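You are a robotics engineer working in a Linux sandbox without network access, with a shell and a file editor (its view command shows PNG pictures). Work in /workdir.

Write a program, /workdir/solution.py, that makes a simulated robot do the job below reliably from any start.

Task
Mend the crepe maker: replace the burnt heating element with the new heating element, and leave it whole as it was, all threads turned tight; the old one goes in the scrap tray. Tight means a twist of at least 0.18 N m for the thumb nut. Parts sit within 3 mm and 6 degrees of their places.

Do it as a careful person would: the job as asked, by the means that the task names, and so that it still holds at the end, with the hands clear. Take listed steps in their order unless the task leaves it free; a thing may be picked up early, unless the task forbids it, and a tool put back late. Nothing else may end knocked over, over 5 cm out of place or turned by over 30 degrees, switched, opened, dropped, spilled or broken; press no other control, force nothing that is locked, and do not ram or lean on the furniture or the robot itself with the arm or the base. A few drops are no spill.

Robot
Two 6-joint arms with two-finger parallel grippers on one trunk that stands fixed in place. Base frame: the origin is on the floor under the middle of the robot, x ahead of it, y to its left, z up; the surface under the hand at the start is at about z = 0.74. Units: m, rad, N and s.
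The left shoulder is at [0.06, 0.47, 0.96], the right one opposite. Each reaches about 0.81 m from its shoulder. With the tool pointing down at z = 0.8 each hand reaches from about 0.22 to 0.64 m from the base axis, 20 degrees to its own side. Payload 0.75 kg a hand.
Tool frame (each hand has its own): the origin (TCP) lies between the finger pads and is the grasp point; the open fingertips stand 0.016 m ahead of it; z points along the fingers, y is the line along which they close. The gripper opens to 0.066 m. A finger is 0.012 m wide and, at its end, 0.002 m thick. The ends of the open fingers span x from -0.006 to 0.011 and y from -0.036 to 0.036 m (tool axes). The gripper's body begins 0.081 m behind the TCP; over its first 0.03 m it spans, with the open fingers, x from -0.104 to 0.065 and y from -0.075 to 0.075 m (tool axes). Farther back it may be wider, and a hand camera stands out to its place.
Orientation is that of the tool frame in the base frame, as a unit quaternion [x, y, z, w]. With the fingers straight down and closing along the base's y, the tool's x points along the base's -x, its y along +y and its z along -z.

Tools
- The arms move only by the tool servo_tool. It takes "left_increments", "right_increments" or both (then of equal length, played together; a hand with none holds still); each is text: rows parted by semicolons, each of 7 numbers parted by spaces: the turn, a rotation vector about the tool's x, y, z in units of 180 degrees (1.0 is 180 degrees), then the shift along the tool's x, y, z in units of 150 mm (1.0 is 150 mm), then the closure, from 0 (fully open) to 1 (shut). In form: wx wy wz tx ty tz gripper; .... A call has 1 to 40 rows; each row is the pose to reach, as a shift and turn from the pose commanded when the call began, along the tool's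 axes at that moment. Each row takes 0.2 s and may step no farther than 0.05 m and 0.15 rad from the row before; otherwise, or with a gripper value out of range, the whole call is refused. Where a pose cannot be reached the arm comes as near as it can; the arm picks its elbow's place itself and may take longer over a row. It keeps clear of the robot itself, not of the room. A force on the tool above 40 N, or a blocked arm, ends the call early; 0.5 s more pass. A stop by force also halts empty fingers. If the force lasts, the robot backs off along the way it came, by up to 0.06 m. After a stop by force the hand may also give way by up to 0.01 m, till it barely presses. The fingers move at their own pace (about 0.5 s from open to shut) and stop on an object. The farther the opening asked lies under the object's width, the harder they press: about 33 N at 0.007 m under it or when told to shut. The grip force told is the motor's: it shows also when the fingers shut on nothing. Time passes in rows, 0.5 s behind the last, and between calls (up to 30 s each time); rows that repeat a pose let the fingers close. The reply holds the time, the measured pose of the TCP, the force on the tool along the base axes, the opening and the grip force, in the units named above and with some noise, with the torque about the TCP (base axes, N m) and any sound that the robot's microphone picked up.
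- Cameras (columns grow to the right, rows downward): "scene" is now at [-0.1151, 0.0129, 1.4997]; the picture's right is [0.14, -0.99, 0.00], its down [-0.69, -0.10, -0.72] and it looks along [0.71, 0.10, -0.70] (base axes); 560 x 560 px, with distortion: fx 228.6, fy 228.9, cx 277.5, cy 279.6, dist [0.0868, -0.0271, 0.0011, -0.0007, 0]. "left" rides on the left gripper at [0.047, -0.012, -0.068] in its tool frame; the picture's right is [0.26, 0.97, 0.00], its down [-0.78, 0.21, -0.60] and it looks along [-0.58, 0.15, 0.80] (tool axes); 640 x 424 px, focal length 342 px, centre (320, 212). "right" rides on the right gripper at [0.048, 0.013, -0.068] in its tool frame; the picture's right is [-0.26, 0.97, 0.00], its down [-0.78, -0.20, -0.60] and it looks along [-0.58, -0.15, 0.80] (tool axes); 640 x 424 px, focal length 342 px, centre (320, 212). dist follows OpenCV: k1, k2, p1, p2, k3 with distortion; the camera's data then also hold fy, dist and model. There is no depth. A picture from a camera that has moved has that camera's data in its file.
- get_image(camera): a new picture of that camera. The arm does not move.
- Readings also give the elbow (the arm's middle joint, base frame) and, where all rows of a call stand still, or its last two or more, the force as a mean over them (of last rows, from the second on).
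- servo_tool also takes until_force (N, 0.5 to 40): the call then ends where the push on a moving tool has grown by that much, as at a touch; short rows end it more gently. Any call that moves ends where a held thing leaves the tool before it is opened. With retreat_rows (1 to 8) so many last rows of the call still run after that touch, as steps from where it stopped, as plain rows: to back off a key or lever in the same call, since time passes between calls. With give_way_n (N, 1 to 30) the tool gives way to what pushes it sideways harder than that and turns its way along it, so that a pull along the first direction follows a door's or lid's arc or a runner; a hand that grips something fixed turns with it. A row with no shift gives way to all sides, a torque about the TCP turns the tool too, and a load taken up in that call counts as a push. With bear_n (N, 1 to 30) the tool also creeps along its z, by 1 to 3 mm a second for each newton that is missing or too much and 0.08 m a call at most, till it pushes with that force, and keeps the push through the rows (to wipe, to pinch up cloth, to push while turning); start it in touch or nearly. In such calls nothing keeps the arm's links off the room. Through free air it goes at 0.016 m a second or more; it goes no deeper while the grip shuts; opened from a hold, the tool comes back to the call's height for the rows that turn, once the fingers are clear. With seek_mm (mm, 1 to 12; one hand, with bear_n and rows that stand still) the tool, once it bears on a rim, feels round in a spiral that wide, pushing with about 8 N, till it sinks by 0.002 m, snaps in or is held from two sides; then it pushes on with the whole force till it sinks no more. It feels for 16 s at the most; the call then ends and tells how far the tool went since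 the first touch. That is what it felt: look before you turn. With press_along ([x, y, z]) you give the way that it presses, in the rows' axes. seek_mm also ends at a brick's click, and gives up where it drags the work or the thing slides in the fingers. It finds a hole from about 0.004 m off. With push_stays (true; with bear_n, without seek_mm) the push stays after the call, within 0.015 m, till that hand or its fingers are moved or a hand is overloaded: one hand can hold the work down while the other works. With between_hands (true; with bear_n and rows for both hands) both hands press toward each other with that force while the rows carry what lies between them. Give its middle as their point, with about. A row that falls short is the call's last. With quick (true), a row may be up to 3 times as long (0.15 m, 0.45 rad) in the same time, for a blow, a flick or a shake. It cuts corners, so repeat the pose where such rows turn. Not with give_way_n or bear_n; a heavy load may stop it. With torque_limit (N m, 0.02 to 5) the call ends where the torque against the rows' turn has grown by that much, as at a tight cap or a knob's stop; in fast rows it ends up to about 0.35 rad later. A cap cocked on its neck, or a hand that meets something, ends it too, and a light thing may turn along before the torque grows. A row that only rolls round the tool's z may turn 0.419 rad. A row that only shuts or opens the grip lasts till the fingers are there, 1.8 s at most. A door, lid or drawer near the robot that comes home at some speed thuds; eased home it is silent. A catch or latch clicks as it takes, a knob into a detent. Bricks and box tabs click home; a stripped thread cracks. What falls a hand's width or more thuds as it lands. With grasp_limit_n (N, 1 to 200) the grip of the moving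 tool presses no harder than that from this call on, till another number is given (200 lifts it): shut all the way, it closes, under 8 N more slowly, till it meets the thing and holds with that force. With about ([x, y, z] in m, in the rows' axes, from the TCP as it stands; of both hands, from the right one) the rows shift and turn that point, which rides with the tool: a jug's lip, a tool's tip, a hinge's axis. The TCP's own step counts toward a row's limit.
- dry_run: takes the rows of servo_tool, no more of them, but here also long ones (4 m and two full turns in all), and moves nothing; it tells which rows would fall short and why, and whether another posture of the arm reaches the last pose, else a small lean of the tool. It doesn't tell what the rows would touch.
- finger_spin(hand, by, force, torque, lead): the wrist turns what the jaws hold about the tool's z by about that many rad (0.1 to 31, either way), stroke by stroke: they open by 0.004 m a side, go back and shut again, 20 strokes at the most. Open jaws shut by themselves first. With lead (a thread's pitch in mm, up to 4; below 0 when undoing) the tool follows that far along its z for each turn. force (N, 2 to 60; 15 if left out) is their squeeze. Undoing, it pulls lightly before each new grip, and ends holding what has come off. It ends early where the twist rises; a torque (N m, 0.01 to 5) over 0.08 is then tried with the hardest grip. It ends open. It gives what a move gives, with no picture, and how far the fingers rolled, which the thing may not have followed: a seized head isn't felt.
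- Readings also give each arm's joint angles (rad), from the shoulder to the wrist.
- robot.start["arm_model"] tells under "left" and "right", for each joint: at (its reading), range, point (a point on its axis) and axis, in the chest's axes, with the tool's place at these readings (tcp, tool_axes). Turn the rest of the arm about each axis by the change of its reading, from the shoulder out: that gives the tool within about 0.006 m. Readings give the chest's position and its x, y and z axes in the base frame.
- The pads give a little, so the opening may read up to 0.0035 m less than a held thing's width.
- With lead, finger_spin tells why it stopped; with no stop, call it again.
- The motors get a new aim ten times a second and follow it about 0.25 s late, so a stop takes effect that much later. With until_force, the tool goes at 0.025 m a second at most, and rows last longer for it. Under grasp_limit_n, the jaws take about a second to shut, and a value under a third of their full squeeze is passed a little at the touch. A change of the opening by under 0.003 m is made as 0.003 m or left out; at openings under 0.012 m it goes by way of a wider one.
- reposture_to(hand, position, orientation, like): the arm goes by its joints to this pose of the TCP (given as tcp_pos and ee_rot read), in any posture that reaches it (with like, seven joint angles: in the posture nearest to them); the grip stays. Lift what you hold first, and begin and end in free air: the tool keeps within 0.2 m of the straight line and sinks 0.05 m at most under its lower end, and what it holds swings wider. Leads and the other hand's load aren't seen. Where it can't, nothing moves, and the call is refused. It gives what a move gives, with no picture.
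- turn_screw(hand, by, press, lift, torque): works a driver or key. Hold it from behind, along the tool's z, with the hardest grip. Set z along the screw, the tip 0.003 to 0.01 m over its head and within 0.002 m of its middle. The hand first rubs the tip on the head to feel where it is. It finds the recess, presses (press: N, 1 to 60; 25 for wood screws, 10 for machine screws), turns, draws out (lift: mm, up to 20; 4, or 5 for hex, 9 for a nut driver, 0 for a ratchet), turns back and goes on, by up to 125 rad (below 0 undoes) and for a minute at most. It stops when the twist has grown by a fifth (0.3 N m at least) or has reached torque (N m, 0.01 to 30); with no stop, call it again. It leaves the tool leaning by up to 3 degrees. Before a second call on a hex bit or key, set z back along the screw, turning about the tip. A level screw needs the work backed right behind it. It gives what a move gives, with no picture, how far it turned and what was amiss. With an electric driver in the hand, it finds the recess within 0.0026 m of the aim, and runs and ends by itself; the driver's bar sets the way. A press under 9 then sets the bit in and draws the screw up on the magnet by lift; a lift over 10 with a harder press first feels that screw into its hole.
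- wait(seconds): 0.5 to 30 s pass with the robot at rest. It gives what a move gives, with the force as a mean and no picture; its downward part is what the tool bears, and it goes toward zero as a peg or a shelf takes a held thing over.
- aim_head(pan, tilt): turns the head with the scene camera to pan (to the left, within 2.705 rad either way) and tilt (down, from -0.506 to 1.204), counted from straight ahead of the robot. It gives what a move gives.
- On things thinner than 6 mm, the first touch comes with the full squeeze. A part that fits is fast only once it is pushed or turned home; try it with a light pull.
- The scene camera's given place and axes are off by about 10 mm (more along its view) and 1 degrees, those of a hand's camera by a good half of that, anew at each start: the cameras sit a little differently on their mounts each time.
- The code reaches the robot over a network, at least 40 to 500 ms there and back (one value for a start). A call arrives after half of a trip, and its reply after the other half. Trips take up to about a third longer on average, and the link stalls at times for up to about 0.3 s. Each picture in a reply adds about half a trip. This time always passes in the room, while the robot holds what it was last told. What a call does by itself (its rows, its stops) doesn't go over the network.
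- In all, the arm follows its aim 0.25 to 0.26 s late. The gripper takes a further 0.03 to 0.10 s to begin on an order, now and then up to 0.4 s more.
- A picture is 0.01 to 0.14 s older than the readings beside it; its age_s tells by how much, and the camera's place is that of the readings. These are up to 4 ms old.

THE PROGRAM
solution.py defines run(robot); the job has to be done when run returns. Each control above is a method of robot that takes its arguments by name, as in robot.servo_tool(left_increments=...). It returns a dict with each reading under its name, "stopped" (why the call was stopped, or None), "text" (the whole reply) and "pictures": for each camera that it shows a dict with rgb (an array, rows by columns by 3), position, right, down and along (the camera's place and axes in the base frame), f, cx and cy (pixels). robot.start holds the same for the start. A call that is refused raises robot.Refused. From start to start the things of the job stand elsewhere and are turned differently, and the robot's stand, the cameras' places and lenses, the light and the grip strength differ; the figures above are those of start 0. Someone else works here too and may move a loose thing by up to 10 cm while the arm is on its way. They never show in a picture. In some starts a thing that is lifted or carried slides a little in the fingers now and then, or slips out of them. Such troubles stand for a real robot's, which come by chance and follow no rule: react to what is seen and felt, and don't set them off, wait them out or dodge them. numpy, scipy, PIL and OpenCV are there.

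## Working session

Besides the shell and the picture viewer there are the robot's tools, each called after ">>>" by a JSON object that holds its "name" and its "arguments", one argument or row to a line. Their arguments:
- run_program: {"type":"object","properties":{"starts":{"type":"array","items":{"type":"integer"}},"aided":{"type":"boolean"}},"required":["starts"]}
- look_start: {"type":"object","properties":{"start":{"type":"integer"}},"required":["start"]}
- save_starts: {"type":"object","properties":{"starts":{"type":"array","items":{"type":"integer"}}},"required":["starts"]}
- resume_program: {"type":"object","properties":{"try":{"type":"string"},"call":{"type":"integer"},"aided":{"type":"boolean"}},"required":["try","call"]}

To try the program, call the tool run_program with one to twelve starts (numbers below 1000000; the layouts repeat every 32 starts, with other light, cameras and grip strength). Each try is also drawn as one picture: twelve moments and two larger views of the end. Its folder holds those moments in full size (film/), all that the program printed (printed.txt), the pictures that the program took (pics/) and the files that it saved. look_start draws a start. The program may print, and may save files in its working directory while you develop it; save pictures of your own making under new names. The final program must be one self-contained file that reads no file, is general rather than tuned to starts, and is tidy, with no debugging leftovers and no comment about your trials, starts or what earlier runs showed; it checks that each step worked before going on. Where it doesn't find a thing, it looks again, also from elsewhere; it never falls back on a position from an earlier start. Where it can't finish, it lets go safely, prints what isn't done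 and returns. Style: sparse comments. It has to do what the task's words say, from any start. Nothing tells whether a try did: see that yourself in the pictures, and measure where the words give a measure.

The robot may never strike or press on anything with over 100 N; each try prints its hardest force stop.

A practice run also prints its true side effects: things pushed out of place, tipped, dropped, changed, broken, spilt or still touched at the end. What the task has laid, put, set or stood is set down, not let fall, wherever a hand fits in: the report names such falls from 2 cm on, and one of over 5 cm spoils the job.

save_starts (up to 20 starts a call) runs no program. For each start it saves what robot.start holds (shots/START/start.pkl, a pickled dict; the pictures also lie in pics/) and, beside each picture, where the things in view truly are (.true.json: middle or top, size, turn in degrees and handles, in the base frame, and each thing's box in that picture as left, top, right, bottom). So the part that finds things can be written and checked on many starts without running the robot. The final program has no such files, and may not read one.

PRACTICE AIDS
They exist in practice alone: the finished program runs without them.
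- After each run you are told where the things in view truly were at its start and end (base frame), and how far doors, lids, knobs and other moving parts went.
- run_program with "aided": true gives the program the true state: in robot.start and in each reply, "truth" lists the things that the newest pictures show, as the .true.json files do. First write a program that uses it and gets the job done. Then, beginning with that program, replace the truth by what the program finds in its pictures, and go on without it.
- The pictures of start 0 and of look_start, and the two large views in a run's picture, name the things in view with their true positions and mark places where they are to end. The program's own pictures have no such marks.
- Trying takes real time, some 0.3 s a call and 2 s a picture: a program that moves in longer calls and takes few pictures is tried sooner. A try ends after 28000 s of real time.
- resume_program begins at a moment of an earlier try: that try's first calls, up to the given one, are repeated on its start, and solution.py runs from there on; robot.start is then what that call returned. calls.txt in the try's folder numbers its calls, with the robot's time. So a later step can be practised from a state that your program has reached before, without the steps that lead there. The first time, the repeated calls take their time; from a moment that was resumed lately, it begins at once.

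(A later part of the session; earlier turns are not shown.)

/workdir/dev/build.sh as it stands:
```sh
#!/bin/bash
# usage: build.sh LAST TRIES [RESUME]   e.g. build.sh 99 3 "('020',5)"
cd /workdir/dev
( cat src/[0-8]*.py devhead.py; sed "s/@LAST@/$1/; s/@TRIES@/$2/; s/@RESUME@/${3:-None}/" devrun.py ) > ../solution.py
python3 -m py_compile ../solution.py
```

```bash
cd /workdir/dev; cat src/50_planner.py src/55_looking.py
```

```text
# ---------------------------------------------------------------- the parts, and where they can be held and laid

PAD = np.array([0.0026, 0, 0.016])
CLEAR = TABLE + 0.19
TRUNK = 0.175
HAND_BOXES = np.array([[(-104, -75, -160), (70, 75, -81)], [(-35, -60, -81), (75, 60, -45)]]) * MM
HAND_CORNERS = np.array([(x, y, hi[2]) for lo, hi in HAND_BOXES for x in (lo[0], hi[0]) for y in (lo[1], hi[1])])
HAND_RIM = np.array([(x, y, -0.09) for x in (-0.104, -0.02, 0.07) for y in (-0.075, 0, 0.075)])
MAKER_FOOT = patch(147, -117, 117)
MAKER_SHADE = np.vstack([MAKER_FOOT, patch(177, -28, 28)])


def tips(p, yaw=0.0, pitch=0.0):
    return down(p, yaw, pitch) @ tf(-PAD)


def raised(T):
    return up(max(0.0, CLEAR - T[2, 3])) @ T


def opening_for(width, spare=1.0):
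    return width + min(0.008 + 0.01 * min(spare, 1), 0.8 * width)


def finger_points(opening):
    P = np.vstack([finger_corners(min(opening, OPEN), back) for back in range(0, 61, 15)]) * MM
    return np.vstack([P, P * (1, -1, 1)])


def bearing(arm, point):
    return np.arctan2(*(point - shoulder(arm.side))[1::-1])


class Part:
    """A part: the room it needs on the table, its seat in the maker, where it is held and its size there (mm)."""

    def __init__(self, name, shape, foot, seat=ORIGIN, spot=ORIGIN, size=ORIGIN, alike=1, pitches=(), weight=0.0):
        self.name, self.shape, self.foot, self.weight, self.middle = name, shape, foot, weight, MIDDLES[shape]
        self.seat, self.spot, self.size = tf(np.array(seat) * MM), np.array(spot) * MM, np.array(size) * MM
        self.width, self.heart = self.size[1], np.maximum(self.spot, (-1, -1, 0.005))
        self.turns = [rz(2 * np.pi * k / alike) for k in range(alike)]
        yaws = (0, np.pi) if alike == 1 else (0,)
        self.upright = [tips(self.spot, yaw) for yaw in yaws]
        self.grips = self.upright + [tips(self.heart, yaw, pitch) for pitch in pitches for yaw in yaws]
        self.pose, self.park = None, None
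        self.fitted, self.astray = True, False

    @property
    def centre(self):
        return apply(self.pose, self.middle)

    def span(self, grip):
        """Its width between the fingers."""
        return self.size[np.abs(grip[:3, 1]).argmax()]

    def rest(self, pose):
        """The attitude in which it comes to rest from a pose."""
        return max(RESTS[self.shape], key=lambda A: A[2, :3] @ pose[2, :3])

    def tumbled(self, pose):
        return self.rest(pose)[2, 2] < 0.9

    def variants(self, pose):
        """A pose; for a round part, those that are the same to it and have the y axis level."""
        if self.shape is not NUT:
            return [pose]
        yaws = np.arange(12) * np.pi / 6 if abs(pose[2, 2]) > 0.94 else [np.arctan2(pose[1, 2], pose[0, 2])]
        return [flat(*apply(pose, self.middle), yaw) @ ry(tilt_of(pose)) @ tf(-self.middle) for yaw in yaws]

    def on_top(self, pose):
        """A pose, raised if it reaches under the table's top."""
        return up(max(0.0, TABLE - self.shape.cloud(pose)[:, 2].min())) @ pose

    def grounded(self, attitude, core=None):
        """The pose, relative to a place on the table, in which the part (or its core) touches it in this attitude."""
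        T = tf(w=rotvec(attitude)) @ tf(-self.middle)
        return up(-(core or self.shape).cloud(T)[:, 2].min()) @ T


class Planner:
    def __init__(self, robot):
        self.rig = Rig(robot)
        self.arms = self.left, self.right = self.rig.left, self.rig.right
        self.plate = Part('plate', PLATE, np.vstack([hoops(20, 50, 80, 109), patch(177, -35, 35)]), (0, 0, 72.5),
                          (167, 0, 29.5), (19.5, 55.4, 20.4), weight=5.2)
        self.nuts = [Part(name + ' thumb nut', NUT, hoops(14, 32), (x, 0, z), (0, 0, 10), (27, 27, 18),
                          alike=12, pitches=(0.3, 0.6, -0.3))
                     for name, x, z in (('left', -130, 109), ('right', 130, 109), ('inner', 0, 84.4))]
        self.bar = Part('clamp bar', BAR, np.vstack([patch(80, -10, 10), patch(15, -28, 28)]), (0, 0, 74.4), (0, 0, 3),
                        (160, 20, 10), pitches=(0.3, -0.3, 0.6))
        self.old, self.new = (Part(name + ' element', ELEMENT, np.vstack([hoops(74), patch(20, -105, -47)]), (0, 0, 66),
                                   (0, -75, 11), (39.8, 25.7, 24), pitches=(0.2, 0.35, 0.5, 0.6, 0.7, -0.3, -0.6))
                              for name in ('burnt', 'new'))
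        for element in (self.old, self.new):
            element.grips += [tips(element.heart, np.pi / 2, pitch) for pitch in (0.35, 0.55, 0.7)]
        self.tray = Part('scrap tray', TRAY, patch(110, -108, 108), alike=4)
        self.new.fitted = self.tray.fitted = False
        self.parts = [self.plate, self.new, self.old, self.bar, *self.nuts, self.tray]
        self.table, self.home, self.makers = None, None, {}

    def seat(self, part):
        return self.rig.anchor @ part.seat

    def maker(self, parts=None):
        """The shape of the housing with these parts, or with those that are fitted now."""
        parts = tuple(p for p in self.parts if p.fitted) if parts is None else tuple(parts)
        if parts not in self.makers:
            self.makers[parts] = Shape().join(HOUSING)
            for part in parts:
                self.makers[parts].join(part.shape, part.seat[:3, 3])
        return self.makers[parts]

    def lying(self, *besides):
        return [p for p in self.parts if not p.fitted and p.pose is not None and p not in besides
                and all(arm.load is not p for arm in self.arms)]

    def things(self, *besides):
        """The shapes and poses of the maker and of the parts that lie about."""
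        return [(self.maker(), self.rig.anchor)] + [(p.shape, p.pose) for p in self.lying(self.tray, *besides)]

    def footprints(self, *besides):
        return [apply(self.rig.anchor, MAKER_SHADE)] + [apply(p.pose, p.foot) for p in self.lying(*besides)]

    def can(self, arm, T, spare=1.0, things=(), opening=OPEN):
        """Whether a hand can come down to T, clear of the trunk, the table, what stands on it and these things."""
        if not arm.reaches(T, raised(T), raised(T @ up(-0.035)), (T + raised(T)) / 2, spare=spare):
            return False
        if norm(apply(T, -(HAND + 0.04) * Z)[:2]) < TRUNK:
            return False
        fingers = finger_points(opening)
        if apply(T, np.vstack([fingers, HAND_CORNERS]))[:, 2].min() < TABLE + 0.5 * MM:
            return False
        if self.table.room[cells(apply(T, HAND_RIM))].min() < 0.012 * spare:
            return False
        for shape, P in things:
            if np.any(shape.distance(apply(inv(P) @ T, fingers)) < spare * (0.005 - 0.15 * fingers[:, 2])):
                return False
            Q = shape.cloud(inv(T) @ P)
            if any(((Q > lo - 0.012 * spare) & (Q < hi + 0.012 * spare)).all(1).any() for lo, hi in HAND_BOXES):
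                return False
        return True

    def holdable(self, arm, part, P, grip, spare=1.0, M=None):
        """Of the poses that are all the same as P for this part, the one that suits the wrist best, or None."""
        cover = [] if part in (self.bar, self.nuts[2]) else [self.plate, *self.nuts[:2]]
        things = self.things(part) if M is None else [(self.maker(cover), M)]
        poses = sorted((P @ turn for turn in part.turns), key=lambda Q: abs(np.nan_to_num(arm.solve(Q @ grip)[5])))
        opening = opening_for(part.span(grip), spare)
        return next((Q for Q in poses if self.can(arm, Q @ grip, spare, things, opening)), None)

    def grips_at(self, arm, part, P, grips=None, spare=1.0, M=None):
        grips = part.grips if grips is None else grips
        return [G for G in grips if self.holdable(arm, part, P, G, spare, M) is not None]

    def handle_grip(self, arm, *places, M=None, spare=1.0):
        """How a hand can hold its handle of the plate at all of these places, or None."""
        things = [(HOUSING, self.rig.anchor if M is None else M)]
        for pitch in (0.2, 0.35, 0.5, 0.62, 0.72):
            grip = tips(self.plate.spot * (-arm.side, 1, 1), np.pi * (arm.side < 0), pitch)
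            if all(self.can(arm, P @ grip, spare, things) for P in places):
                return grip
        return None

    def room_beside(self, taken):
        mask = np.zeros(GRID.shape[:2], bool)
        mask[cells(np.vstack(taken))] = True
        return np.minimum(distances(mask), self.table.room)

    def free_places(self, foot, near, yaws, taken, gap, overhang=0.0, reach=0.4):
        """Level poses at which a footprint is clear of the points taken, the nearest and the first yaws first."""
        room, middles = self.room_beside(taken), GRID[::3, ::3].reshape(-1, 3)
        middles = middles[(norm(middles[:, :2] - near) < reach) & self.table.over(middles)]
        found = []
        for k, yaw in enumerate(yaws):
            P = middles[:, None] + apply(rz(yaw), foot)
            free = middles[self.table.over(P, overhang).all(1) & (room[cells(P)].min(1) > gap)]
            found += [(cost + 0.004 * k, *p, yaw) for cost, p in zip(norm(free[:, :2] - near), free)]
        return (flat(*row[1:]) for row in sorted(found))

    def plate_park(self, M, spare=1.0):
        """Where both hands can set the plate down, to the right of the maker at M."""
        seat = M @ self.plate.seat
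        if any(self.handle_grip(arm, seat, M=M, spare=spare) is None for arm in self.arms):
            return None
        taken = [apply(M, MAKER_FOOT)] + [apply(p.pose, p.foot) for p in self.lying(self.plate, self.new)]
        near, yaws = (self.table.low[0] + 0.12, M[1, 3] - 0.44), np.array([-90, -82, -98, -74, -106]) * DEG
        places = (P for overhang in (0.012, 0.03, 0.05)
                  for P in self.free_places(self.plate.foot, near, yaws, taken, 0.014, overhang, 0.25))
        return next((P for P in places if all(self.handle_grip(arm, seat, P, M=M, spare=spare) is not None
                                              for arm in self.arms)), None)

    def parks(self, M, spare, stray=None):
        """Places for a stray part and for all that still have to be laid aside while the maker stands at M, or None."""
        found, beside = {}, apply(M, (-0.2, 0, 0))[:2]
        if self.plate.fitted and self.old.fitted:
            found[self.plate] = self.plate_park(M, spare)
            if found[self.plate] is None:
                return None
        wanted = [p for p in (self.new, self.old, self.bar, *self.nuts)
                  if p.park is None or p is stray or (p.fitted and self.old.fitted)]
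        for part in wanted:
            others = {**{p: p.pose for p in self.lying(*wanted)}, **found}
            taken = [apply(M, MAKER_SHADE)] + [apply(P, p.foot) for p, P in others.items()]
            yaws = np.array([-90, 90, 0, 180, -45, 135, 45, -135][:8 // len(part.turns) or 1]) * DEG
            overhang = -0.03 * spare * (part.shape is NUT)
            places = self.free_places(part.foot, beside, yaws, taken, 0.01 + 0.006 * spare, overhang)
            found[part] = next((P for P in places if self.grips_at(self.left, part, P, part.grips[:1], spare, M)), None)
            if found[part] is None:
                return None
        return found

    def plan_parks(self, stray=None):
        parks = next(filter(None, (self.parks(self.rig.anchor, spare, stray) for spare in (1.0, 0.7, 0.4))), {})
        for part, place in parks.items():
            part.park = place
        log('parks', {p.name: mmdeg(P)[[0, 1, 5]].tolist() for p, P in parks.items()})
        if self.plate.park is None:
            raise Trouble('there is no room to lay the parts aside')

    def workable(self, M, spare):
        nuts = [tips((M @ nut.seat)[:3, 3], yaw_of(M)) for nut in self.nuts]
        return all(self.can(self.left, T, spare) for T in nuts) and self.parks(M, spare) is not None

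    def bench(self):
        """A pose of the maker, before the left arm, that leaves leeway for the work."""
        front, left = self.table.low[0], self.table.high[1]
        near = (front + 0.14 - 0.2 * max(0, front - 0.25), np.clip(left - 0.46, 0.19, 0.235))
        yaws = np.array([-97, -90, -104]) * DEG
        places = list(self.free_places(MAKER_FOOT, near, yaws, self.footprints()[1:], 0.01, 0.018, 0.1))
        for spare in (1.3, 0.9, 0.5):
            for M in places[:4] + places[4:100:8]:
                if self.workable(M, spare):
                    return M
        return None


# ---------------------------------------------------------------- looking

HEAD_POSES = [(0.0, 0.8), (0.3, 0.9), (-0.3, 0.9)]


def nut_way_up(pic, T):
    """The pose of a nut that was fitted at T in the camera; turned over if it lies flat and shows its other face."""
    cosine = (pic.pose @ T)[2, 2]
    if abs(cosine) < 0.95:
        return T
    upright = refine(pic, WHEEL, T if cosine > 0 else T @ FLIP[NUT], LYING, reaches=(5, 3, 2)).T
    hole = refine(pic, HOLE, upright, FIXED, reaches=(2,)).share
    boss = refine(pic, BOSS, upright @ FLIP[NUT], FIXED, reaches=(2,)).share
    log('way up: hole %.2f boss %.2f' % (hole, boss))
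    if cosine > 0:
        return upright @ FLIP[NUT] if boss > max(hole - 0.2, 0.4) else T
    return upright if hole > max(boss + 0.3, 0.75) else T


class Looking(Planner):
    maker_missed = False

    def rest(self, *arms):
        """Takes hands out of the way and out of the scene camera's view."""
        poses = {arm: down((0.2, 0.7 * arm.side, 0.99), 0.5 * arm.side) for arm in arms}
        routes = {arm: arm.route(T, CLEAR) for arm, T in poses.items() if norm((T - arm.pose)[:3, 3]) > 0.05}
        if routes:
            self.rig.move(routes, free=True)

    def alone(self, arm):
        self.rest(*(other for other in self.arms if other is not arm))

    def face(self, arm, target, distance, turn=0.0, low=False):
        """Points the camera of an empty hand at a target, if the arm can: from above, or from low down and aslant."""
        pitches = (0.2, 0, 0.4) * low + (-0.15, 0, 0.2, 0.4, 0.6, 0.8)
        views = [arm.view(target, distance, bearing(arm, target) + t, p) for t in (turn, turn / 2, 0) for p in pitches]
        for T in [T for T in views if low and self.can(arm, T, 1.5, self.things())] + [raised(T) for T in views]:
            if self.can(arm, T, 0.7):
                self.alone(arm)
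                arm.grip = 0.0
                arm.swing(T, CLEAR)
                return True
        return False

    def see_load(self, arm, pic):
        for spread, reach in ((HELD, 18), (4 * HELD, 60)):
            fit = find(pic, arm.load.shape, arm.load_pose, spread, reach=reach)
            log('load %.2f %d' % (fit.share, fit.count), reach, mmdeg(inv(arm.carried) @ fit.T), 'tilt %.1f' % (tilt_of(pic.pose @ fit.T) / DEG))
            if fit.share > (0.56 if arm.load is self.plate else 0.65):
                arm.carried = fit.T
                return True
        return False

    def see(self, arm, need=False, moved=False):
        """Looks with a hand's camera, and notes where its load is and, if it shows, the maker."""
        pic, M = arm.look(), self.rig.anchor
        load_seen = not arm.load or self.see_load(arm, pic)
        hiding = [(arm.load.shape, arm.load_pose)] if arm.load else []
        tries = [(ROUGH, 84)] if moved or arm.views < 2 else [(TRACKED, 12), (ROUGH, 60)][:1 + need]
        for spread, reach in tries:
            fit = find(pic, self.maker(), M, spread, hiding, reach)
            pic.maker_seen = fit.share > (0.52 if fit.count > 330 else 0.66) and fit.count > (120 if reach > 20 else 70)
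            if pic.maker_seen:
                if moved:
                    self.rig.set_anchor(M)
                arm.learn(pic, fit, 0.3 * MM if reach != 60 else 10 * MM)
                break
        log('maker %.2f %d' % (fit.share, fit.count), reach, mmdeg(inv(M) @ self.rig.anchor), mmdeg(inv(self.rig.anchor) @ pic.pose @ fit.T))
        if need and not (pic.maker_seen and load_seen):
            self.maker_missed = load_seen
            raise Trouble('the %s is not where it was expected' % ('maker' if load_seen else arm.load.name))
        return pic

    def match(self, pic, part, guess, spread, reach=18, hiding=()):
        """Fits a part near a guess: level if that will do, else at any tilt."""
        fit = Fit(guess, None)
        if tilt_of(guess) < 0.3:
            fit = find(pic, part.shape, levelled(guess, part.middle), spread, hiding, reach)
        if fit.share < 0.85 and not part.fitted and part is not self.tray:
            tilted = find(pic, part.shape, guess, LOOSE, hiding, reach)
            fit = tilted if tilted.count > 1.12 * fit.count else fit
        return fit

    def is_twin(self, part, P):
        """Whether a part of the same shape is known to be at P."""
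        poses = [self.seat(p) if p.fitted else p.pose for p in self.parts if p is not part and p.shape is part.shape]
        return any(Q is not None and norm(apply(P - Q, part.middle)) < 0.016 for Q in poses)

    def spot(self, arm, pic, part, spread=LYING, reach=18, guess=None):
        """Finds a part near where it is thought to be."""
        guess = part.pose if guess is None else guess
        fit = self.match(pic, part, guess, spread, reach)
        P = pic.pose @ fit.T
        log('spot', part.name, '%.2f %d' % (fit.share, fit.count), mmdeg(inv(guess) @ P))
        if fit.share < (0.68 if tilt_of(guess) < 0.3 else 0.6) or fit.count < 30 or self.is_twin(part, P):
            return False
        if part.shape is ELEMENT and not part.fitted and fit.share < 0.85 and P[2, 2] > 0:
            if self.on_its_back(pic, part, P).merit > 1.2 * fit.merit:
                return False
        if part.shape is NUT and not part.fitted and nut_way_up(pic, fit.T) is not fit.T:
            return False
        points = part.shape.cloud()
        nearest = points[norm(apply(P, points) - arm.pose[:3, 3]).argmin()]
        part.pose, part.astray = levelled(P, nearest) if part.fitted or tilt_of(P) < 3 * DEG else P, False
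        return True

    def lose(self, part, where):
        part.fitted, part.astray = False, True
        raise Trouble('the %s is not %s' % (part.name, where))

    # the scene camera

    def scene(self, attempt=0):
        self.rest(*self.arms)
        if attempt:
            pan, tilt = HEAD_POSES[attempt - 1]
            self.rig.call('aim_head', pan=pan, tilt=tilt)
        return self.rig.picture('scene')

    def find_maker(self):
        """Finds the maker with the scene camera, and then from near by. It has its socket toward the robot."""
        poses = [tf((0.55, 0, TABLE)) @ A for A in attitudes(range(-175, 0, 7), [0])]
        for attempt in range(len(HEAD_POSES) + 1):
            pic, shape = self.scene(attempt), self.maker()
            guesses = scan(pic, shape, poses, (0.25, 0.6), 5)
            fit = max((find(pic, shape, T, FAR) for T in guesses), key=lambda f: f.share * f.count)
            log('scene maker %.2f %d' % (fit.share, fit.count), mmdeg(pic.pose @ fit.T))
            if fit.share < 0.55:
                continue
            self.rig.set_anchor(pic.pose @ fit.T)
            self.table = self.read_table(pic)
            seen = [self.face(self.left, apply(self.rig.anchor, (x, 0, 0.1)), distance, turn)
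                    and self.see(self.left, moved=x == 0).maker_seen
                    for x, distance, turn in ((0, 0.33, 0), (0.02, 0.26, -0.9), (-0.1, 0.2, 1.0))]
            if sum(seen) >= 2:
                self.table, self.maker_missed = self.read_table(pic), False
                return
        raise Trouble('the maker cannot be found')

    def read_table(self, pic):
        """Sets the scene camera's aim right by the maker, and maps the table."""
        M, shape, middle = self.rig.anchor, self.maker(), (0, 0, 0.07)
        fit = find(pic, shape, M, FAR)
        log('table: maker %.2f %d' % (fit.share, fit.count), mmdeg(inv(M) @ pic.pose @ fit.T))
        if fit.share > 0.55:
            pic.pose = pic.pose @ tf(w=np.cross(unit(apply(fit.T, middle)), unit(apply(inv(pic.pose) @ M, middle))))
        return Table(pic, [shape.cloud(M)] + [PLATE.cloud(p.pose) for p in self.lying() if p is self.plate], M)

    def suggested(self, part):
        """Where the last scene picture shows something like the part."""
        twins = [p.pose for p in self.lying(part) if p.shape is part.shape]
        poses = self.table.rings() if part.shape is ELEMENT else [self.table.tray] if part is self.tray else []
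        return [P for P in poses if P is not None and all(norm((P - Q)[:2, 3]) > 0.05 for Q in twins)]

    def survey(self, *parts):
        for attempt in range(len(HEAD_POSES) + 1):
            if attempt or not parts:
                self.table = self.read_table(self.scene(max(0, attempt - 1)))
            if all(self.suggested(part) for part in parts):
                for part in parts:
                    part.pose, part.astray = self.suggested(part)[0], True
                log('table', self.table.low, self.table.high, [mmdeg(part.pose) for part in parts])
                return
        raise Trouble('the %s cannot be found' % ' or the '.join(part.name for part in parts))

    # finding a part that has gone astray

    def on_its_back(self, pic, part, P, things=()):
        """Fits an element upside down where an upright one was fitted at P."""
        rest = part.grounded(RESTS[ELEMENT][1])
        x, y, _ = pic.on_level(pic.pixel(apply(P, part.middle)), TABLE + apply(rest, part.middle)[2])
        resting = flat(x, y, TABLE, np.arctan2(-P[0, 1], P[1, 1])) @ rest
        starts = P @ FLIP[ELEMENT], resting, spin(pic, ELEMENT, CORES[ELEMENT], resting)
        return max((find(pic, ELEMENT, S, LOOSE, things, 40) for S in starts), key=lambda f: f.merit)

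    def recognise(self, pic, part, near, size, least=0.35):
        """The pose of a part that rests, in any attitude and on anything, within size of a point; or None.
        least is the share of it that has to be in view."""
        shape, core, things = part.shape, CORES.get(part.shape, part.shape), self.things(part)
        for other, P in things:
            pic.blank(other, P)
        heights = [0] if part is self.tray else np.arange(0, 0.125, 0.03 if core is shape else 0.015)
        poses = [tf((*near[:2], TABLE + h)) @ part.grounded(A, core) for h in heights for A in ATTITUDES[shape]]
        poses = [P for P in poses if apply(P, part.middle)[2] < TABLE + 0.16]
        guesses = scan(pic, core, poses, size, 5 if shape is NUT else 9, 12, 0.0 if core is shape else 0.35)
        guesses = guesses if core is shape else [spin(pic, shape, core, P) for P in guesses]
        fits = [self.match(pic, part, P, LYING * (1, 1, 4, 2, 2, 2), 18, things) for P in guesses]
        if shape is ELEMENT and fits:
            flipped = self.on_its_back(pic, part, pic.pose @ max(fits, key=lambda f: f.merit).T, things)
            fits += [flipped] * (flipped.share > 0.75)
        for fit in sorted(fits, key=lambda f: -f.merit):
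            P = pic.pose @ (nut_way_up(pic, fit.T) if shape is NUT else fit.T)
            gaps = [other.distance(shape.cloud(inv(T) @ P)).min() for other, T in things]
            gap = min(shape.cloud(P)[:, 2].min() - TABLE, *gaps)
            shown = in_view(pic, shape, P, things)
            log('seek', part.name, '%.2f %d shown %.2f gap %.1f' % (fit.share, fit.count, shown, gap * 1e3), np.round(apply(P, part.middle) * 1e3), 'tilt %.0f' % (tilt_of(P) / DEG))
            if (fit.share > (0.62 if part in (self.plate, self.tray) else 0.68) and fit.count > 25 and shown > least
                    and -0.02 < gap < 0.014 and not self.is_twin(part, P)):
                return P
        return None

    def guesses(self, part):
        """Where it was, where the scene camera suggests, and round about."""
        middle = np.r_[part.centre[:2], TABLE]
        yield middle
        if part.shape is ELEMENT or part is self.tray:
            self.survey()
            yield from (P[:3, 3] for P in self.suggested(part))
        for radius, count in ((0.09, 4), (0.2, 7), (0.34, 10)):
            for angle in (np.arange(count) + 0.5) * 2 * np.pi / count:
                yield middle + radius * rz(angle)[:3, 0]

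    def search(self, part):
        """Looks for a part with the hand cameras, and makes sure of it from another side."""
        far, near = {NUT: (0.28, 0.16), BAR: (0.28, 0.25), ELEMENT: (0.32, 0.3)}.get(part.shape, (0.34, 0.31))
        mark = part.heart if part.shape is ELEMENT else part.middle
        for point in self.guesses(part):
            arms = sorted(self.arms, key=lambda arm: norm(point - shoulder(arm.side)))
            aim = np.minimum(point, (self.table.low[0] + 0.36, 1, 1))
            arm = self.table.over(point, 0.03) and next((arm for arm in arms if self.face(arm, aim, far)), None)
            P = self.recognise(self.see(arm), part, point, 0.13) if arm else None
            for turn in () if P is None else (0.9, -0.9, 0.2):
                centre = apply(P, part.middle)
                if part is self.tray:
                    Q = P
                elif self.face(arm, centre, near, turn, low=part.shape is NUT):
                    Q = self.recognise(self.see(arm), part, centre, 0.035, 0.35 if part is self.plate else 0.6)
                else:
                    break
                if Q is not None and norm(apply(Q - P, mark)) < 0.03:
                    flipped = part is self.bar and Q[2, 2] > 0.7 and Q[:3, 0] @ part.pose[:3, 0] < 0
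                    Q = levelled(Q, part.middle) if tilt_of(Q) < 3 * DEG else Q
                    part.pose, part.astray = part.on_top(Q) @ rz(np.pi * flipped), False
                    log('found', part.name, mmdeg(part.pose))
                    return
                P = P if Q is None else Q
        raise Trouble('the %s cannot be found' % part.name)
```

```bash
cd /workdir/dev; cat src/00_head.py src/10_kin.py src/30_shapes.py; cat t30.py t31.py t32.py; cat devrun.py
```

```text
"""Replaces the heating element of a crepe maker with two soft arms, guided by the hand cameras."""
import cv2
import numpy as np
from scipy.spatial.transform import Rotation

MM = 1e-3
DEG = np.pi / 180
TABLE = 0.74
SIDE = {'left': 1.0, 'right': -1.0}
X, Y, Z = np.eye(3)
ORIGIN = np.zeros(3)


# ---------------------------------------------------------------- poses

def tf(p=(0, 0, 0), w=(0, 0, 0)):
    T = np.eye(4)
    T[:3, :3] = cv2.Rodrigues(np.array(w, float))[0]
    T[:3, 3] = p
    return T


def inv(T):
    out = np.eye(4)
    out[:3, :3] = T[:3, :3].T
    out[:3, 3] = -T[:3, :3].T @ T[:3, 3]
    return out


def rx(a):
    return tf(w=(a, 0, 0))


def ry(a):
    return tf(w=(0, a, 0))


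def rz(a):
    return tf(w=(0, 0, a))


def up(z):
    return tf((0, 0, z))


def rotvec(T):
    return Rotation.from_matrix(T[:3, :3]).as_rotvec()


def twist(T):
    return np.r_[T[:3, 3], rotvec(T)]


def apply(T, P):
    return np.asarray(P, float) @ T[:3, :3].T + T[:3, 3]


def norm(v):
    return np.linalg.norm(v, axis=-1)


def unit(v):
    return v / (norm(v)[..., None] + 1e-12)


def wrap(a):
    return (a + np.pi) % (2 * np.pi) - np.pi


def yaw_of(T):
    return np.arctan2(T[1, 0] - T[0, 1], T[0, 0] + T[1, 1])


def tilt_of(T):
    return np.arccos(np.clip(T[2, 2], -1, 1))


def flat(x, y, z, yaw):
    return tf((x, y, z), (0, 0, yaw))


def levelled(T, point):
    """The level pose that leaves a point of a thing where it is."""
    return flat(*apply(T, point), yaw_of(T)) @ tf(-point)


def blend(A, B, t):
    return tf((B - A)[:3, 3] * t) @ A @ tf(w=rotvec(inv(A) @ B) * t)


# ---------------------------------------------------------------- arm geometry

LOW = np.array([-3.0, -1.75, 0.2, -2.4, 0.2, -3.0])
HIGH = np.array([3.0, 1.2, 3.05, 2.4, 2.17, 3.0])
UPPER, FORE, HAND = np.array([0.05955, 0, 0.3]), 0.3, 0.1998


def shoulder(side):
    return np.array([0.06, 0.47 * side, 0.96])


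def links(side, q):
    A = [tf(shoulder(side), (0, 0, -side * q[0]))]
    A.append(A[-1] @ ry(q[1]))
    A.append(A[-1] @ tf(UPPER, (0, q[2], 0)))
    A.append(A[-1] @ tf((0, 0, FORE), (0, 0, -side * q[3])))
    A.append(A[-1] @ ry(q[4]))
    A.append(A[-1] @ tf((0, 0, HAND), (0, 0, -side * q[5])))
    return A


def forward(side, q):
    return links(side, q)[-1]


def jacobian(side, q):
    A = links(side, q)
    axes = np.array([T[:3, 1] if i in (1, 2, 4) else -side * T[:3, 2] for i, T in enumerate(A)])
    return np.c_[np.cross(axes, [(A[-1] - T)[:3, 3] for T in A]), axes].T


def inverse(side, T):
    """Joints for a tool pose, elbow up; NaN where the wrist is out of reach."""
    w = T[:3, 3] - HAND * T[:3, 2] - shoulder(side)
    upper, crook = norm(UPPER), np.arctan2(UPPER[0], UPPER[2])
    cosine = (w @ w - upper ** 2 - FORE ** 2) / (2 * upper * FORE)
    if abs(cosine) > 1:
        return np.full(6, np.nan)
    bend, waist = np.arccos(cosine), np.arctan2(w[1], w[0])
    lift = np.arctan2(norm(w[:2]), w[2]) - np.arctan2(FORE * np.sin(bend), upper + FORE * cosine) - crook
    R = inv(rz(waist) @ ry(lift + bend + crook)) @ T
    return np.array([-side * waist, lift, bend + crook, -side * np.arctan2(R[1, 2], R[0, 2]),
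                     np.arccos(np.clip(R[2, 2], -1, 1)), -side * np.arctan2(R[2, 1], -R[2, 0])])


def down(p, yaw=0.0, pitch=0.0):
    """Fingers down. At yaw 0 they close along y and the camera looks along +x; pitch tips them that way."""
    return tf(p) @ rz(yaw) @ ry(np.pi - pitch)


# ---------------------------------------------------------------- the things, in mm

MOUNT = {'left': tf((0.0476, -0.0126, -0.068), (-0.5435, -0.4183, 1.2643)),
         'right': tf((0.0476, 0.0126, -0.068), (-0.4479, -0.5818, 1.759))}


def finger_corners(opening, back):
    """The four corners of a finger's cross-section, back mm behind its tip."""
    y, z = opening / 2 / MM, 16 - back
    return np.array([(x, y + thick, z) for thick in (0.099 * back, 2.08 + 0.432 * back)
                     for x in (7.73 + 0.203 * back, -2.06 - 0.359 * back)])


def fingers_shape(opening):
    s = Shape(1.0)
    for mirror in ((1, 1, 1), (1, -1, 1)):
        tip, near, mid, far = (finger_corners(opening, back) * mirror for back in (0, 1, 26, 40))
        s.line(tip[0], tip[1])
        s.line(near[1], far[1])
        s.line(near[2], mid[2])
    return s


def mask_fingers(pic, mount, opening):
    for mirror in ((1, 1, 1), (1, -1, 1)):
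        base = np.array([(x, opening / 2 / MM + y, z) for x in (-25, 30) for y in (4, 32) for z in (-22, -55)])
        for P in (np.vstack([finger_corners(opening, back) for back in (0, 62)]), base):
            uv = pic.project(apply(inv(mount), P * mirror * MM))
            hull = cv2.convexHull(np.clip(uv, -5000, 5000).astype(np.int32))
            cv2.fillConvexPoly(pic.free, hull, 0)
            cv2.polylines(pic.free, [hull], True, 0, 7)


def housing_shape():
    s = Shape()
    s.box((-148, -117.9, 4.2), (148, 117.9, 60.8), r=3.5)
    for g in (-1, 1):
        s.line((147.7 * g, -114, 58.8), (147.7 * g, 114, 58.8))
        s.line((-144, 117.6 * g, 58.8), (144, 117.6 * g, 58.8))
    s.circle(0, 0, 60.5, 99.8)
    for x in (-130, 130):
        s.drum(x, 0, 11.9, 60.5, 103.4)
        s.drum(x, 0, 2.85, 103.4, 122, foot=False, top=False)
    s.drum(0, 0, 9, 61.5, 74.6, top=False)
    s.drum(0, 0, 2.85, 74.6, 97.5, foot=False, top=False)
    s.box((-21.8, -89.8, 60.5), (21.8, -60.2, 65.8), foot=False)
    return s


def disc_shape():
    s = Shape()
    s.drum(0, 0, 109.4, 34.8, 42.8)
    s.drum(0, 0, 107.4, 0, 34.8, top=False)
    return s


def plate_shape():
    s = disc_shape()
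    for g in (-1, 1):
        s.box((100 * g, -17.9, 31), (165 * g, 17.9, 36.5))
        s.box((157.3 * g, -27.7, 21.2), (176.8 * g, 27.7, 41.6), r=3.7)
        s.circle(130 * g, 0, 36.6, 3.9)
    return s


def nut_shape():
    s = Shape(1.0)
    s.drum(0, 0, 13.75, 6.3, 18.1)
    s.drum(0, 0, 7.6, 0, 6.3, top=False)
    for z in (0, 18.1):
        s.circle(0, 0, z, 3.05)
    return s


def nut_pieces():
    """A nut's wheel, its hole and its boss, each by itself."""
    wheel, hole, boss = Shape(1.0), Shape(0.5), Shape(1.0)
    wheel.drum(0, 0, 13.75, 6.3, 18.1)
    boss.drum(0, 0, 7.6, 0, 6.3)
    for z in (0, 18.1):
        hole.circle(0, 0, z, 3.05)
    hole.solids = boss.solids = boss.solids + wheel.solids
    return wheel, hole, boss


def bar_shape():
    s = Shape()
    s.box((-79.7, -10, 0), (79.7, 10, 10))
    for x in (-50, 0, 50):
        for z in (0, 10):
            s.circle(x, 0, z, 3.63)
    return s


def ring_shape():
    s = Shape()
    for side in (-1, 1):
        s.circle(0, 0, 4.2, 71.9, r=3.9, side=side)
    return s


def element_shape():
    s = ring_shape()
    s.weight = 2.5
    s.box((-19.9, -87.8, 0.5), (19.9, -62.1, 24.6))
    for x in (-9, 9):
        s.circle(x, -75.1, 0.5, 3.15)
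    return s


def tray_shape():
    s = Shape(3.0)
    s.box((-110, -107.5, 0), (110, 107.5, 22))
    return s


def patch(x, y0, y1):
    """Points that cover a rectangle on the table."""
    axes = [np.linspace(a, b, int((b - a) / 18) + 2) for a, b in ((-x, x), (y0, y1))]
    return np.stack(np.meshgrid(*axes, [0.0]), -1).reshape(-1, 3) * MM


def hoops(*radii):
    angles = [np.linspace(0, 2 * np.pi, int(r / 2.5) + 2)[1:] for r in radii]
    return np.vstack([r * MM * np.c_[np.cos(a), np.sin(a), 0 * a] for r, a in zip(radii, angles)])


def attitudes(yaws, pitches, rolls=(0,)):
    return [rz(yaw * DEG) @ ry(pitch * DEG) @ rx(roll * DEG) for roll in rolls for pitch in pitches for yaw in yaws]


HOUSING, PLATE, NUT, BAR = housing_shape(), plate_shape(), nut_shape(), bar_shape()
ELEMENT, TRAY = element_shape(), tray_shape()
WHEEL, HOLE, BOSS = nut_pieces()

# For finding a thing anew: its round core, its middle, and the ways in which it may have come to lie.
CORES = {ELEMENT: ring_shape(), PLATE: disc_shape()}
MIDDLES = {NUT: 12.2 * MM * Z, BAR: 5 * MM * Z, ELEMENT: 4.2 * MM * Z, PLATE: 33 * MM * Z, TRAY: 11 * MM * Z}
RESTS = {NUT: attitudes([0], (0, 46, 90, 180)), BAR: attitudes([0], [0], (0, 90)),
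         ELEMENT: attitudes([0], [0]) + attitudes([0], [180], [7])}
FLIP = {shape: tf(MIDDLES[shape]) @ ry(np.pi) @ tf(-MIDDLES[shape]) for shape in (NUT, ELEMENT)}
ATTITUDES = {NUT: attitudes([0], (0, 180)) + attitudes(range(0, 360, 30), (46, 90)),
             BAR: attitudes(range(0, 180, 8), (0, -22, 22, -45, 45), (0, 90)),
             ELEMENT: [A for k in range(6) for A in attitudes(np.linspace(0, 360, 5 * k + 2)[1:], [13 * k])],
             PLATE: attitudes([0], [0]) + attitudes(range(0, 360, 45), (12, 24)),
             TRAY: attitudes(range(0, 90, 8), [0])}
from lib import *
import lib
class R: start=pickle.load(open('/workdir/shots/0/start.pkl','rb'))
def jobfrom(run,n):
    job=Job(R); st=state(run,n); rig=job.rig
    vars(rig).update(st['rig']); job.home=st['home']; job.table=Table.__new__(Table); vars(job.table).update(st['table'])
    for p in job.parts: vars(p).update(st['parts'][p.name])
    return job
if __name__=='__main__':
  for trunk in (0.175,0.15,0.0):
    lib.TRUNK=trunk
    job=jobfrom('020_start210',2); new=job.new; job.tray.pose=flat(.483,-.1013,TABLE,-1.8*DEG); job.tray.astray=False
    for pose in (flat(.4555,-.3789,TABLE,86.3*DEG),flat(.355,-.31,TABLE,0)):
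        new.pose=pose
        for spare in (1.0,0.3):
            wanted=[G for G in new.grips if job.grips_at(job.left,new,new.park,[G],spare)]
            usable=job.grips_at(job.right,new,new.pose,None,spare)
            idx=lambda L:[next(i for i,G in enumerate(new.grips) if G is H) for H in L]
            print('trunk',trunk,'spare',spare,'wanted',idx(wanted),'usable',idx(usable))
            yaws=np.array([-90,-120,180,-150,-60,150,-30,90,120,0])*DEG
            places=list(job.free_places(new.foot,(job.table.low[0]+.13,-.06),yaws,job.footprints(new),.01+.01*spare,.02*(spare<.5),.25))
            n=len(places)
            if spare<.5: places+=job.tray_places()
            both=0
            for k,P in enumerate(places):
                t=job.grips_at(job.left,new,P,wanted,spare+.4)
                if t:
                    g=job.grips_at(job.right,new,P,None,spare+.2); both+=bool(g)
                    if g and both<6: print('   ',k>=n,mmdeg(P)[[0,1,5]],'left',idx(t),'right',idx(g))
            print('  places',n,'both',both)
from t30 import *
idx=lambda new,L:[next(i for i,G in enumerate(new.grips) if G is H) for H in L]
for run in ['020_start210']+[os.path.basename(d) for d in sorted(glob.glob('/workdir/runs/020_*'))+sorted(glob.glob('/workdir/runs/019_*')) if '210' not in d]:
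    job=jobfrom(run,2); new=job.new
    top=job.seat(job.plate)@up(.0425); out=[]
    for shift in (0,.02,.035):
        n={.5:0,.8:0}; gs=set()
        for a in np.arange(-60,61,15)*DEG:
            P=top@rz(a)@tf((shift,0,0))
            for b in np.arange(-60,61,30)*DEG:
                Q=P@rz(np.pi/2+b)
                for s in n:
                    g=job.grips_at(job.right,new,Q,None,s)
                    if g and job.grips_at(job.left,new,Q,new.upright,1.0): n[s]+=1; gs|=set(idx(new,g))
        out.append((shift,n[.5],n[.8],sorted(gs)))
    print(run,mmdeg(job.rig.anchor)[[0,1,5]],out)
from lib import *
import re
for d in sorted(glob.glob('/workdir/runs/02*_*')+glob.glob('/workdir/runs/019_*')):
    run=os.path.basename(d); L=open(d+'/log.txt',errors='ignore').read().split('\n'); M={m['call']:m for m in moves(run)}
    calls=[]
    for i,l in enumerate(L):
        if l.startswith('** tow'):
            c=[(int(x[1:].split()[0]),x) for x in L[i-3:i] if x.startswith('#')]
            c=[(n,x) for n,x in c if n in M and len(M[n]['cmd'])>0]
            n,x=c[0]; m=M[n]; s=SIDE[m['arm']]
            p0,p1=forward(s,m['q0'])[:3,3],forward(s,m['q'])[:3,3]; u=unit((forward(s,m['cmd'][-1])[:3,3]-p0)*(1,1,0))
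            J=jacobian(s,m['q'])[:3]; C=J@np.diag(1/STIFFNESS)@J.T; F=np.array(m['F'])
            print(run[2:],m['arm'][0],'rows %2d moved %3.0f'%(len(m['cmd']),norm(p1-p0)*1e3),'F along %5.1f across %5.1f z %5.1f'%(-F@u,-F@np.cross(Z,u),-F[2]),'c %.2f cz %.2f mm/N'%(u@C@u*1e3,Z@C@u*1e3),'' if m['ok'] else 'STOP '+x.split('stopped')[-1][:70])


RESUME = @RESUME@
def run(robot):
    import traceback
    job = Job(robot); rig = job.rig
    steps = job.steps() + [("retire", job.retire)]; first, last = 0, @LAST@
    if RESUME:
        first = RESUME[1]; load_state(job, '/workdir/runs/%s_start%d/state_%d.pkl' % (RESUME[0], START, first))
    for k in range(first, min(last, len(steps))):
        name, step = steps[k]
        for attempt in range(@TRIES@):
            try:
                if attempt: job.recover()
                step(); break
            except (Trouble, robot.Refused) as t:
                say('!! %s: %s (call %d)' % (name, t, NCALL[0]))
            except Exception:
                say(traceback.format_exc()); return
        else:
            job.retire(); return
        dump_state(job, k + 1)
    print('end', NCALL[0], rig.now['clock'], int(time.time() - T0))
```

```bash
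cd /workdir/dev; ./build.sh 99 6; timeout 500 python3 t32.py 2>&1 | tail -120
```

```text
9_start160 l rows 12 moved  96 F along  22.1 across  -9.7 z   4.0 c 1.83 cz -0.68 mm/N 
9_start160 l rows 12 moved  96 F along  29.1 across -13.1 z   0.9 c 2.25 cz 0.56 mm/N 
9_start163 r rows  4 moved  47 F along   5.2 across  -7.4 z  -0.6 c 3.12 cz 0.68 mm/N 
9_start163 l rows 18 moved 178 F along  23.8 across  -1.0 z  11.5 c 1.07 cz -0.92 mm/N 
9_start166 l rows 15 moved 147 F along  25.4 across  -4.4 z  10.0 c 1.01 cz -0.95 mm/N 
9_start166 l rows  1 moved   3 F along   1.0 across   0.0 z  -2.9 c 2.28 cz -0.69 mm/N 
9_start166 l rows  5 moved  48 F along   8.1 across   7.8 z  -0.9 c 2.71 cz 0.84 mm/N 
9_start166 l rows  5 moved   2 F along  22.9 across  22.0 z  -8.8 c 3.02 cz 0.28 mm/N 
9_start168 l rows 11 moved  80 F along  19.9 across -10.0 z   7.5 c 2.45 cz -0.52 mm/N 
9_start168 l rows 11 moved  79 F along  24.2 across  -9.1 z  -0.3 c 2.68 cz 0.48 mm/N 
9_start169 l rows 19 moved 171 F along  24.5 across  -0.4 z   8.7 c 1.53 cz -0.61 mm/N 
9_start169 l rows  8 moved  56 F along  22.3 across -12.0 z   6.9 c 1.80 cz -0.66 mm/N 
9_start169 l rows 19 moved 172 F along  31.0 across   6.3 z  -2.6 c 1.54 cz 0.63 mm/N 
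9_start169 l rows  4 moved   1 F along  14.5 across -21.4 z   3.5 c 4.10 cz -0.26 mm/N 
9_start169 r rows  9 moved  58 F along   7.1 across  10.3 z  -1.7 c 5.28 cz -0.05 mm/N 
9_start169 r rows  5 moved   0 F along  10.8 across   5.6 z   0.2 c 5.37 cz -0.09 mm/N 
9_start173 r rows  1 moved   1 F along   3.0 across -12.0 z  -0.5 c 4.65 cz 0.37 mm/N 
9_start173 l rows 16 moved 158 F along  26.1 across  -6.1 z  10.4 c 0.95 cz -1.01 mm/N 
9_start173 r rows  4 moved  40 F along  -1.0 across   1.1 z  -2.8 c 4.63 cz 0.38 mm/N 
9_start173 r rows  9 moved  18 F along  19.1 across  -0.9 z  -1.0 c 5.01 cz -0.25 mm/N 
9_start173 r rows  8 moved   7 F along  17.0 across   9.6 z   4.6 c 5.05 cz -0.24 mm/N 
9_start173 l rows  1 moved   1 F along   0.9 across  -0.8 z  -2.0 c 2.02 cz -0.32 mm/N 
9_start173 r rows  6 moved   2 F along  13.0 across  14.5 z   0.3 c 5.00 cz 0.01 mm/N 
9_start175 l rows 14 moved 136 F along  23.2 across  -0.7 z   7.8 c 1.04 cz -0.84 mm/N 
9_start175 l rows 12 moved 112 F along  19.4 across   5.0 z   8.7 c 1.15 cz -0.73 mm/N 
9_start175 l rows  1 moved   1 F along   2.2 across   0.9 z   4.1 c 1.02 cz 0.92 mm/N 
9_start175 l rows 10 moved  80 F along  31.4 across  -3.5 z  -5.6 c 0.90 cz 0.71 mm/N 
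9_start177 l rows 12 moved 102 F along  13.6 across   9.4 z   4.7 c 2.77 cz -0.12 mm/N 
9_start177 l rows 13 moved 104 F along  21.4 across  -8.8 z   7.1 c 2.29 cz -0.68 mm/N 
9_start177 l rows 13 moved  94 F along  25.1 across  10.7 z  -6.1 c 2.85 cz 0.22 mm/N 
9_start177 l rows  3 moved   1 F along  13.3 across   8.4 z  -1.0 c 3.15 cz 0.06 mm/N 
9_start177 l rows  4 moved  45 F along   6.8 across   8.8 z  -0.7 c 3.06 cz 0.74 mm/N 
9_start177 l rows  8 moved  20 F along  17.3 across -22.1 z  -4.4 c 5.70 cz 0.31 mm/N 
9_start180 l rows 12 moved 102 F along  27.7 across  -1.9 z   3.4 c 1.22 cz -0.79 mm/N 
9_start180 l rows  1 moved   1 F along   1.9 across   4.8 z   0.2 c 3.18 cz 0.28 mm/N 
9_start180 l rows  1 moved   1 F along   1.9 across   9.1 z  -0.8 c 4.98 cz 0.08 mm/N 
9_start180 r rows  6 moved  34 F along  29.2 across   3.3 z   7.4 c 0.81 cz -1.02 mm/N 
9_start184 l rows  9 moved  49 F along  25.5 across  10.8 z  -1.3 c 2.25 cz 0.59 mm/N 
9_start184 l rows 16 moved 150 F along  21.6 across   2.0 z  -0.9 c 1.12 cz -0.78 mm/N 
9_start184 l rows  1 moved   2 F along   7.0 across   2.5 z  -0.0 c 1.27 cz 0.71 mm/N 
9_start184 l rows  7 moved  45 F along  21.4 across   4.7 z   6.3 c 1.47 cz -0.72 mm/N 
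0_start199 l rows 18 moved 196 F along  11.9 across  -1.2 z   0.3 c 3.59 cz -0.48 mm/N 
0_start199 l rows 19 moved 221 F along  24.7 across -14.8 z  -0.4 c 3.99 cz 0.59 mm/N 
0_start199 l rows  1 moved   4 F along   0.6 across  -0.3 z  -1.9 c 4.31 cz -0.58 mm/N 
0_start202 r rows  1 moved   5 F along   4.7 across  -9.0 z  -1.4 c 3.20 cz 0.62 mm/N 
0_start202 l rows 17 moved 169 F along  24.3 across   0.4 z   6.6 c 1.62 cz -0.49 mm/N 
0_start202 l rows 19 moved 190 F along  20.5 across  -0.3 z   5.3 c 1.80 cz 0.62 mm/N 
0_start202 r rows  6 moved 102 F along   8.7 across   8.8 z   7.2 c 4.82 cz 0.16 mm/N 
0_start202 r rows  1 moved   7 F along   1.6 across   0.6 z   3.4 c 2.43 cz 0.68 mm/N 
0_start202 l rows  5 moved  38 F along  18.1 across  -5.1 z   1.7 c 1.68 cz -0.65 mm/N 
0_start203 l rows 15 moved 152 F along  20.2 across  -3.3 z  -0.0 c 1.55 cz -0.61 mm/N 
0_start203 l rows 11 moved 109 F along  17.0 across -10.3 z   4.9 c 3.25 cz -0.40 mm/N 
0_start203 l rows 18 moved 173 F along  31.6 across  -5.5 z   7.6 c 1.24 cz 0.72 mm/N 
0_start203 l rows 12 moved 113 F along  26.1 across  -9.1 z   8.2 c 1.76 cz 0.65 mm/N 
0_start204 l rows 11 moved  94 F along  24.1 across  -0.7 z  -0.0 c 1.41 cz -0.63 mm/N 
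0_start204 l rows 10 moved  89 F along  26.6 across  -0.2 z   9.4 c 1.14 cz 0.74 mm/N 
0_start206 l rows 12 moved 115 F along  19.3 across  -8.0 z   3.5 c 2.41 cz -0.52 mm/N 
0_start206 l rows 13 moved 129 F along  24.6 across -11.8 z   9.8 c 2.87 cz 0.52 mm/N 
0_start210 l rows 17 moved 189 F along  17.9 across  -7.6 z   0.7 c 3.01 cz -0.43 mm/N 
0_start211 l rows 16 moved 170 F along  17.6 across  -5.5 z   2.0 c 2.32 cz -0.64 mm/N 
0_start211 l rows 17 moved 185 F along  12.1 across  -1.8 z   6.1 c 2.83 cz 0.67 mm/N 
0_start213 l rows 15 moved 151 F along  25.2 across  -9.7 z  -0.8 c 1.64 cz -0.89 mm/N 
0_start213 l rows  9 moved  72 F along  20.5 across   6.8 z  10.1 c 2.81 cz 0.44 mm/N 
0_start213 l rows 12 moved 117 F along  20.8 across -14.2 z   5.5 c 4.85 cz 0.36 mm/N 
0_start213 l rows  5 moved  38 F along  15.8 across  -1.2 z  -0.3 c 3.50 cz -0.10 mm/N 
0_start213 l rows  4 moved  78 F along  11.4 across -11.1 z  14.5 c 6.08 cz 0.21 mm/N 
0_start213 l rows  1 moved   5 F along   9.7 across  -4.5 z   0.9 c 2.61 cz -0.80 mm/N 
0_start213 l rows  4 moved  49 F along  10.7 across  13.3 z  11.6 c 3.35 cz 0.26 mm/N 
0_start218 l rows 17 moved 171 F along  18.5 across  -5.3 z  -0.8 c 2.09 cz -0.79 mm/N 
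0_start218 l rows  1 moved   1 F along   3.6 across  -4.0 z   2.6 c 3.26 cz -0.44 mm/N 
0_start223 l rows 15 moved 148 F along  21.3 across   0.8 z  -0.0 c 1.83 cz -0.56 mm/N 
0_start223 l rows  1 moved   3 F along   1.6 across  -4.1 z   2.1 c 2.86 cz -0.18 mm/N 
0_start223 l rows  5 moved  64 F along  11.2 across -11.6 z  14.4 c 4.25 cz 0.15 mm/N 
```

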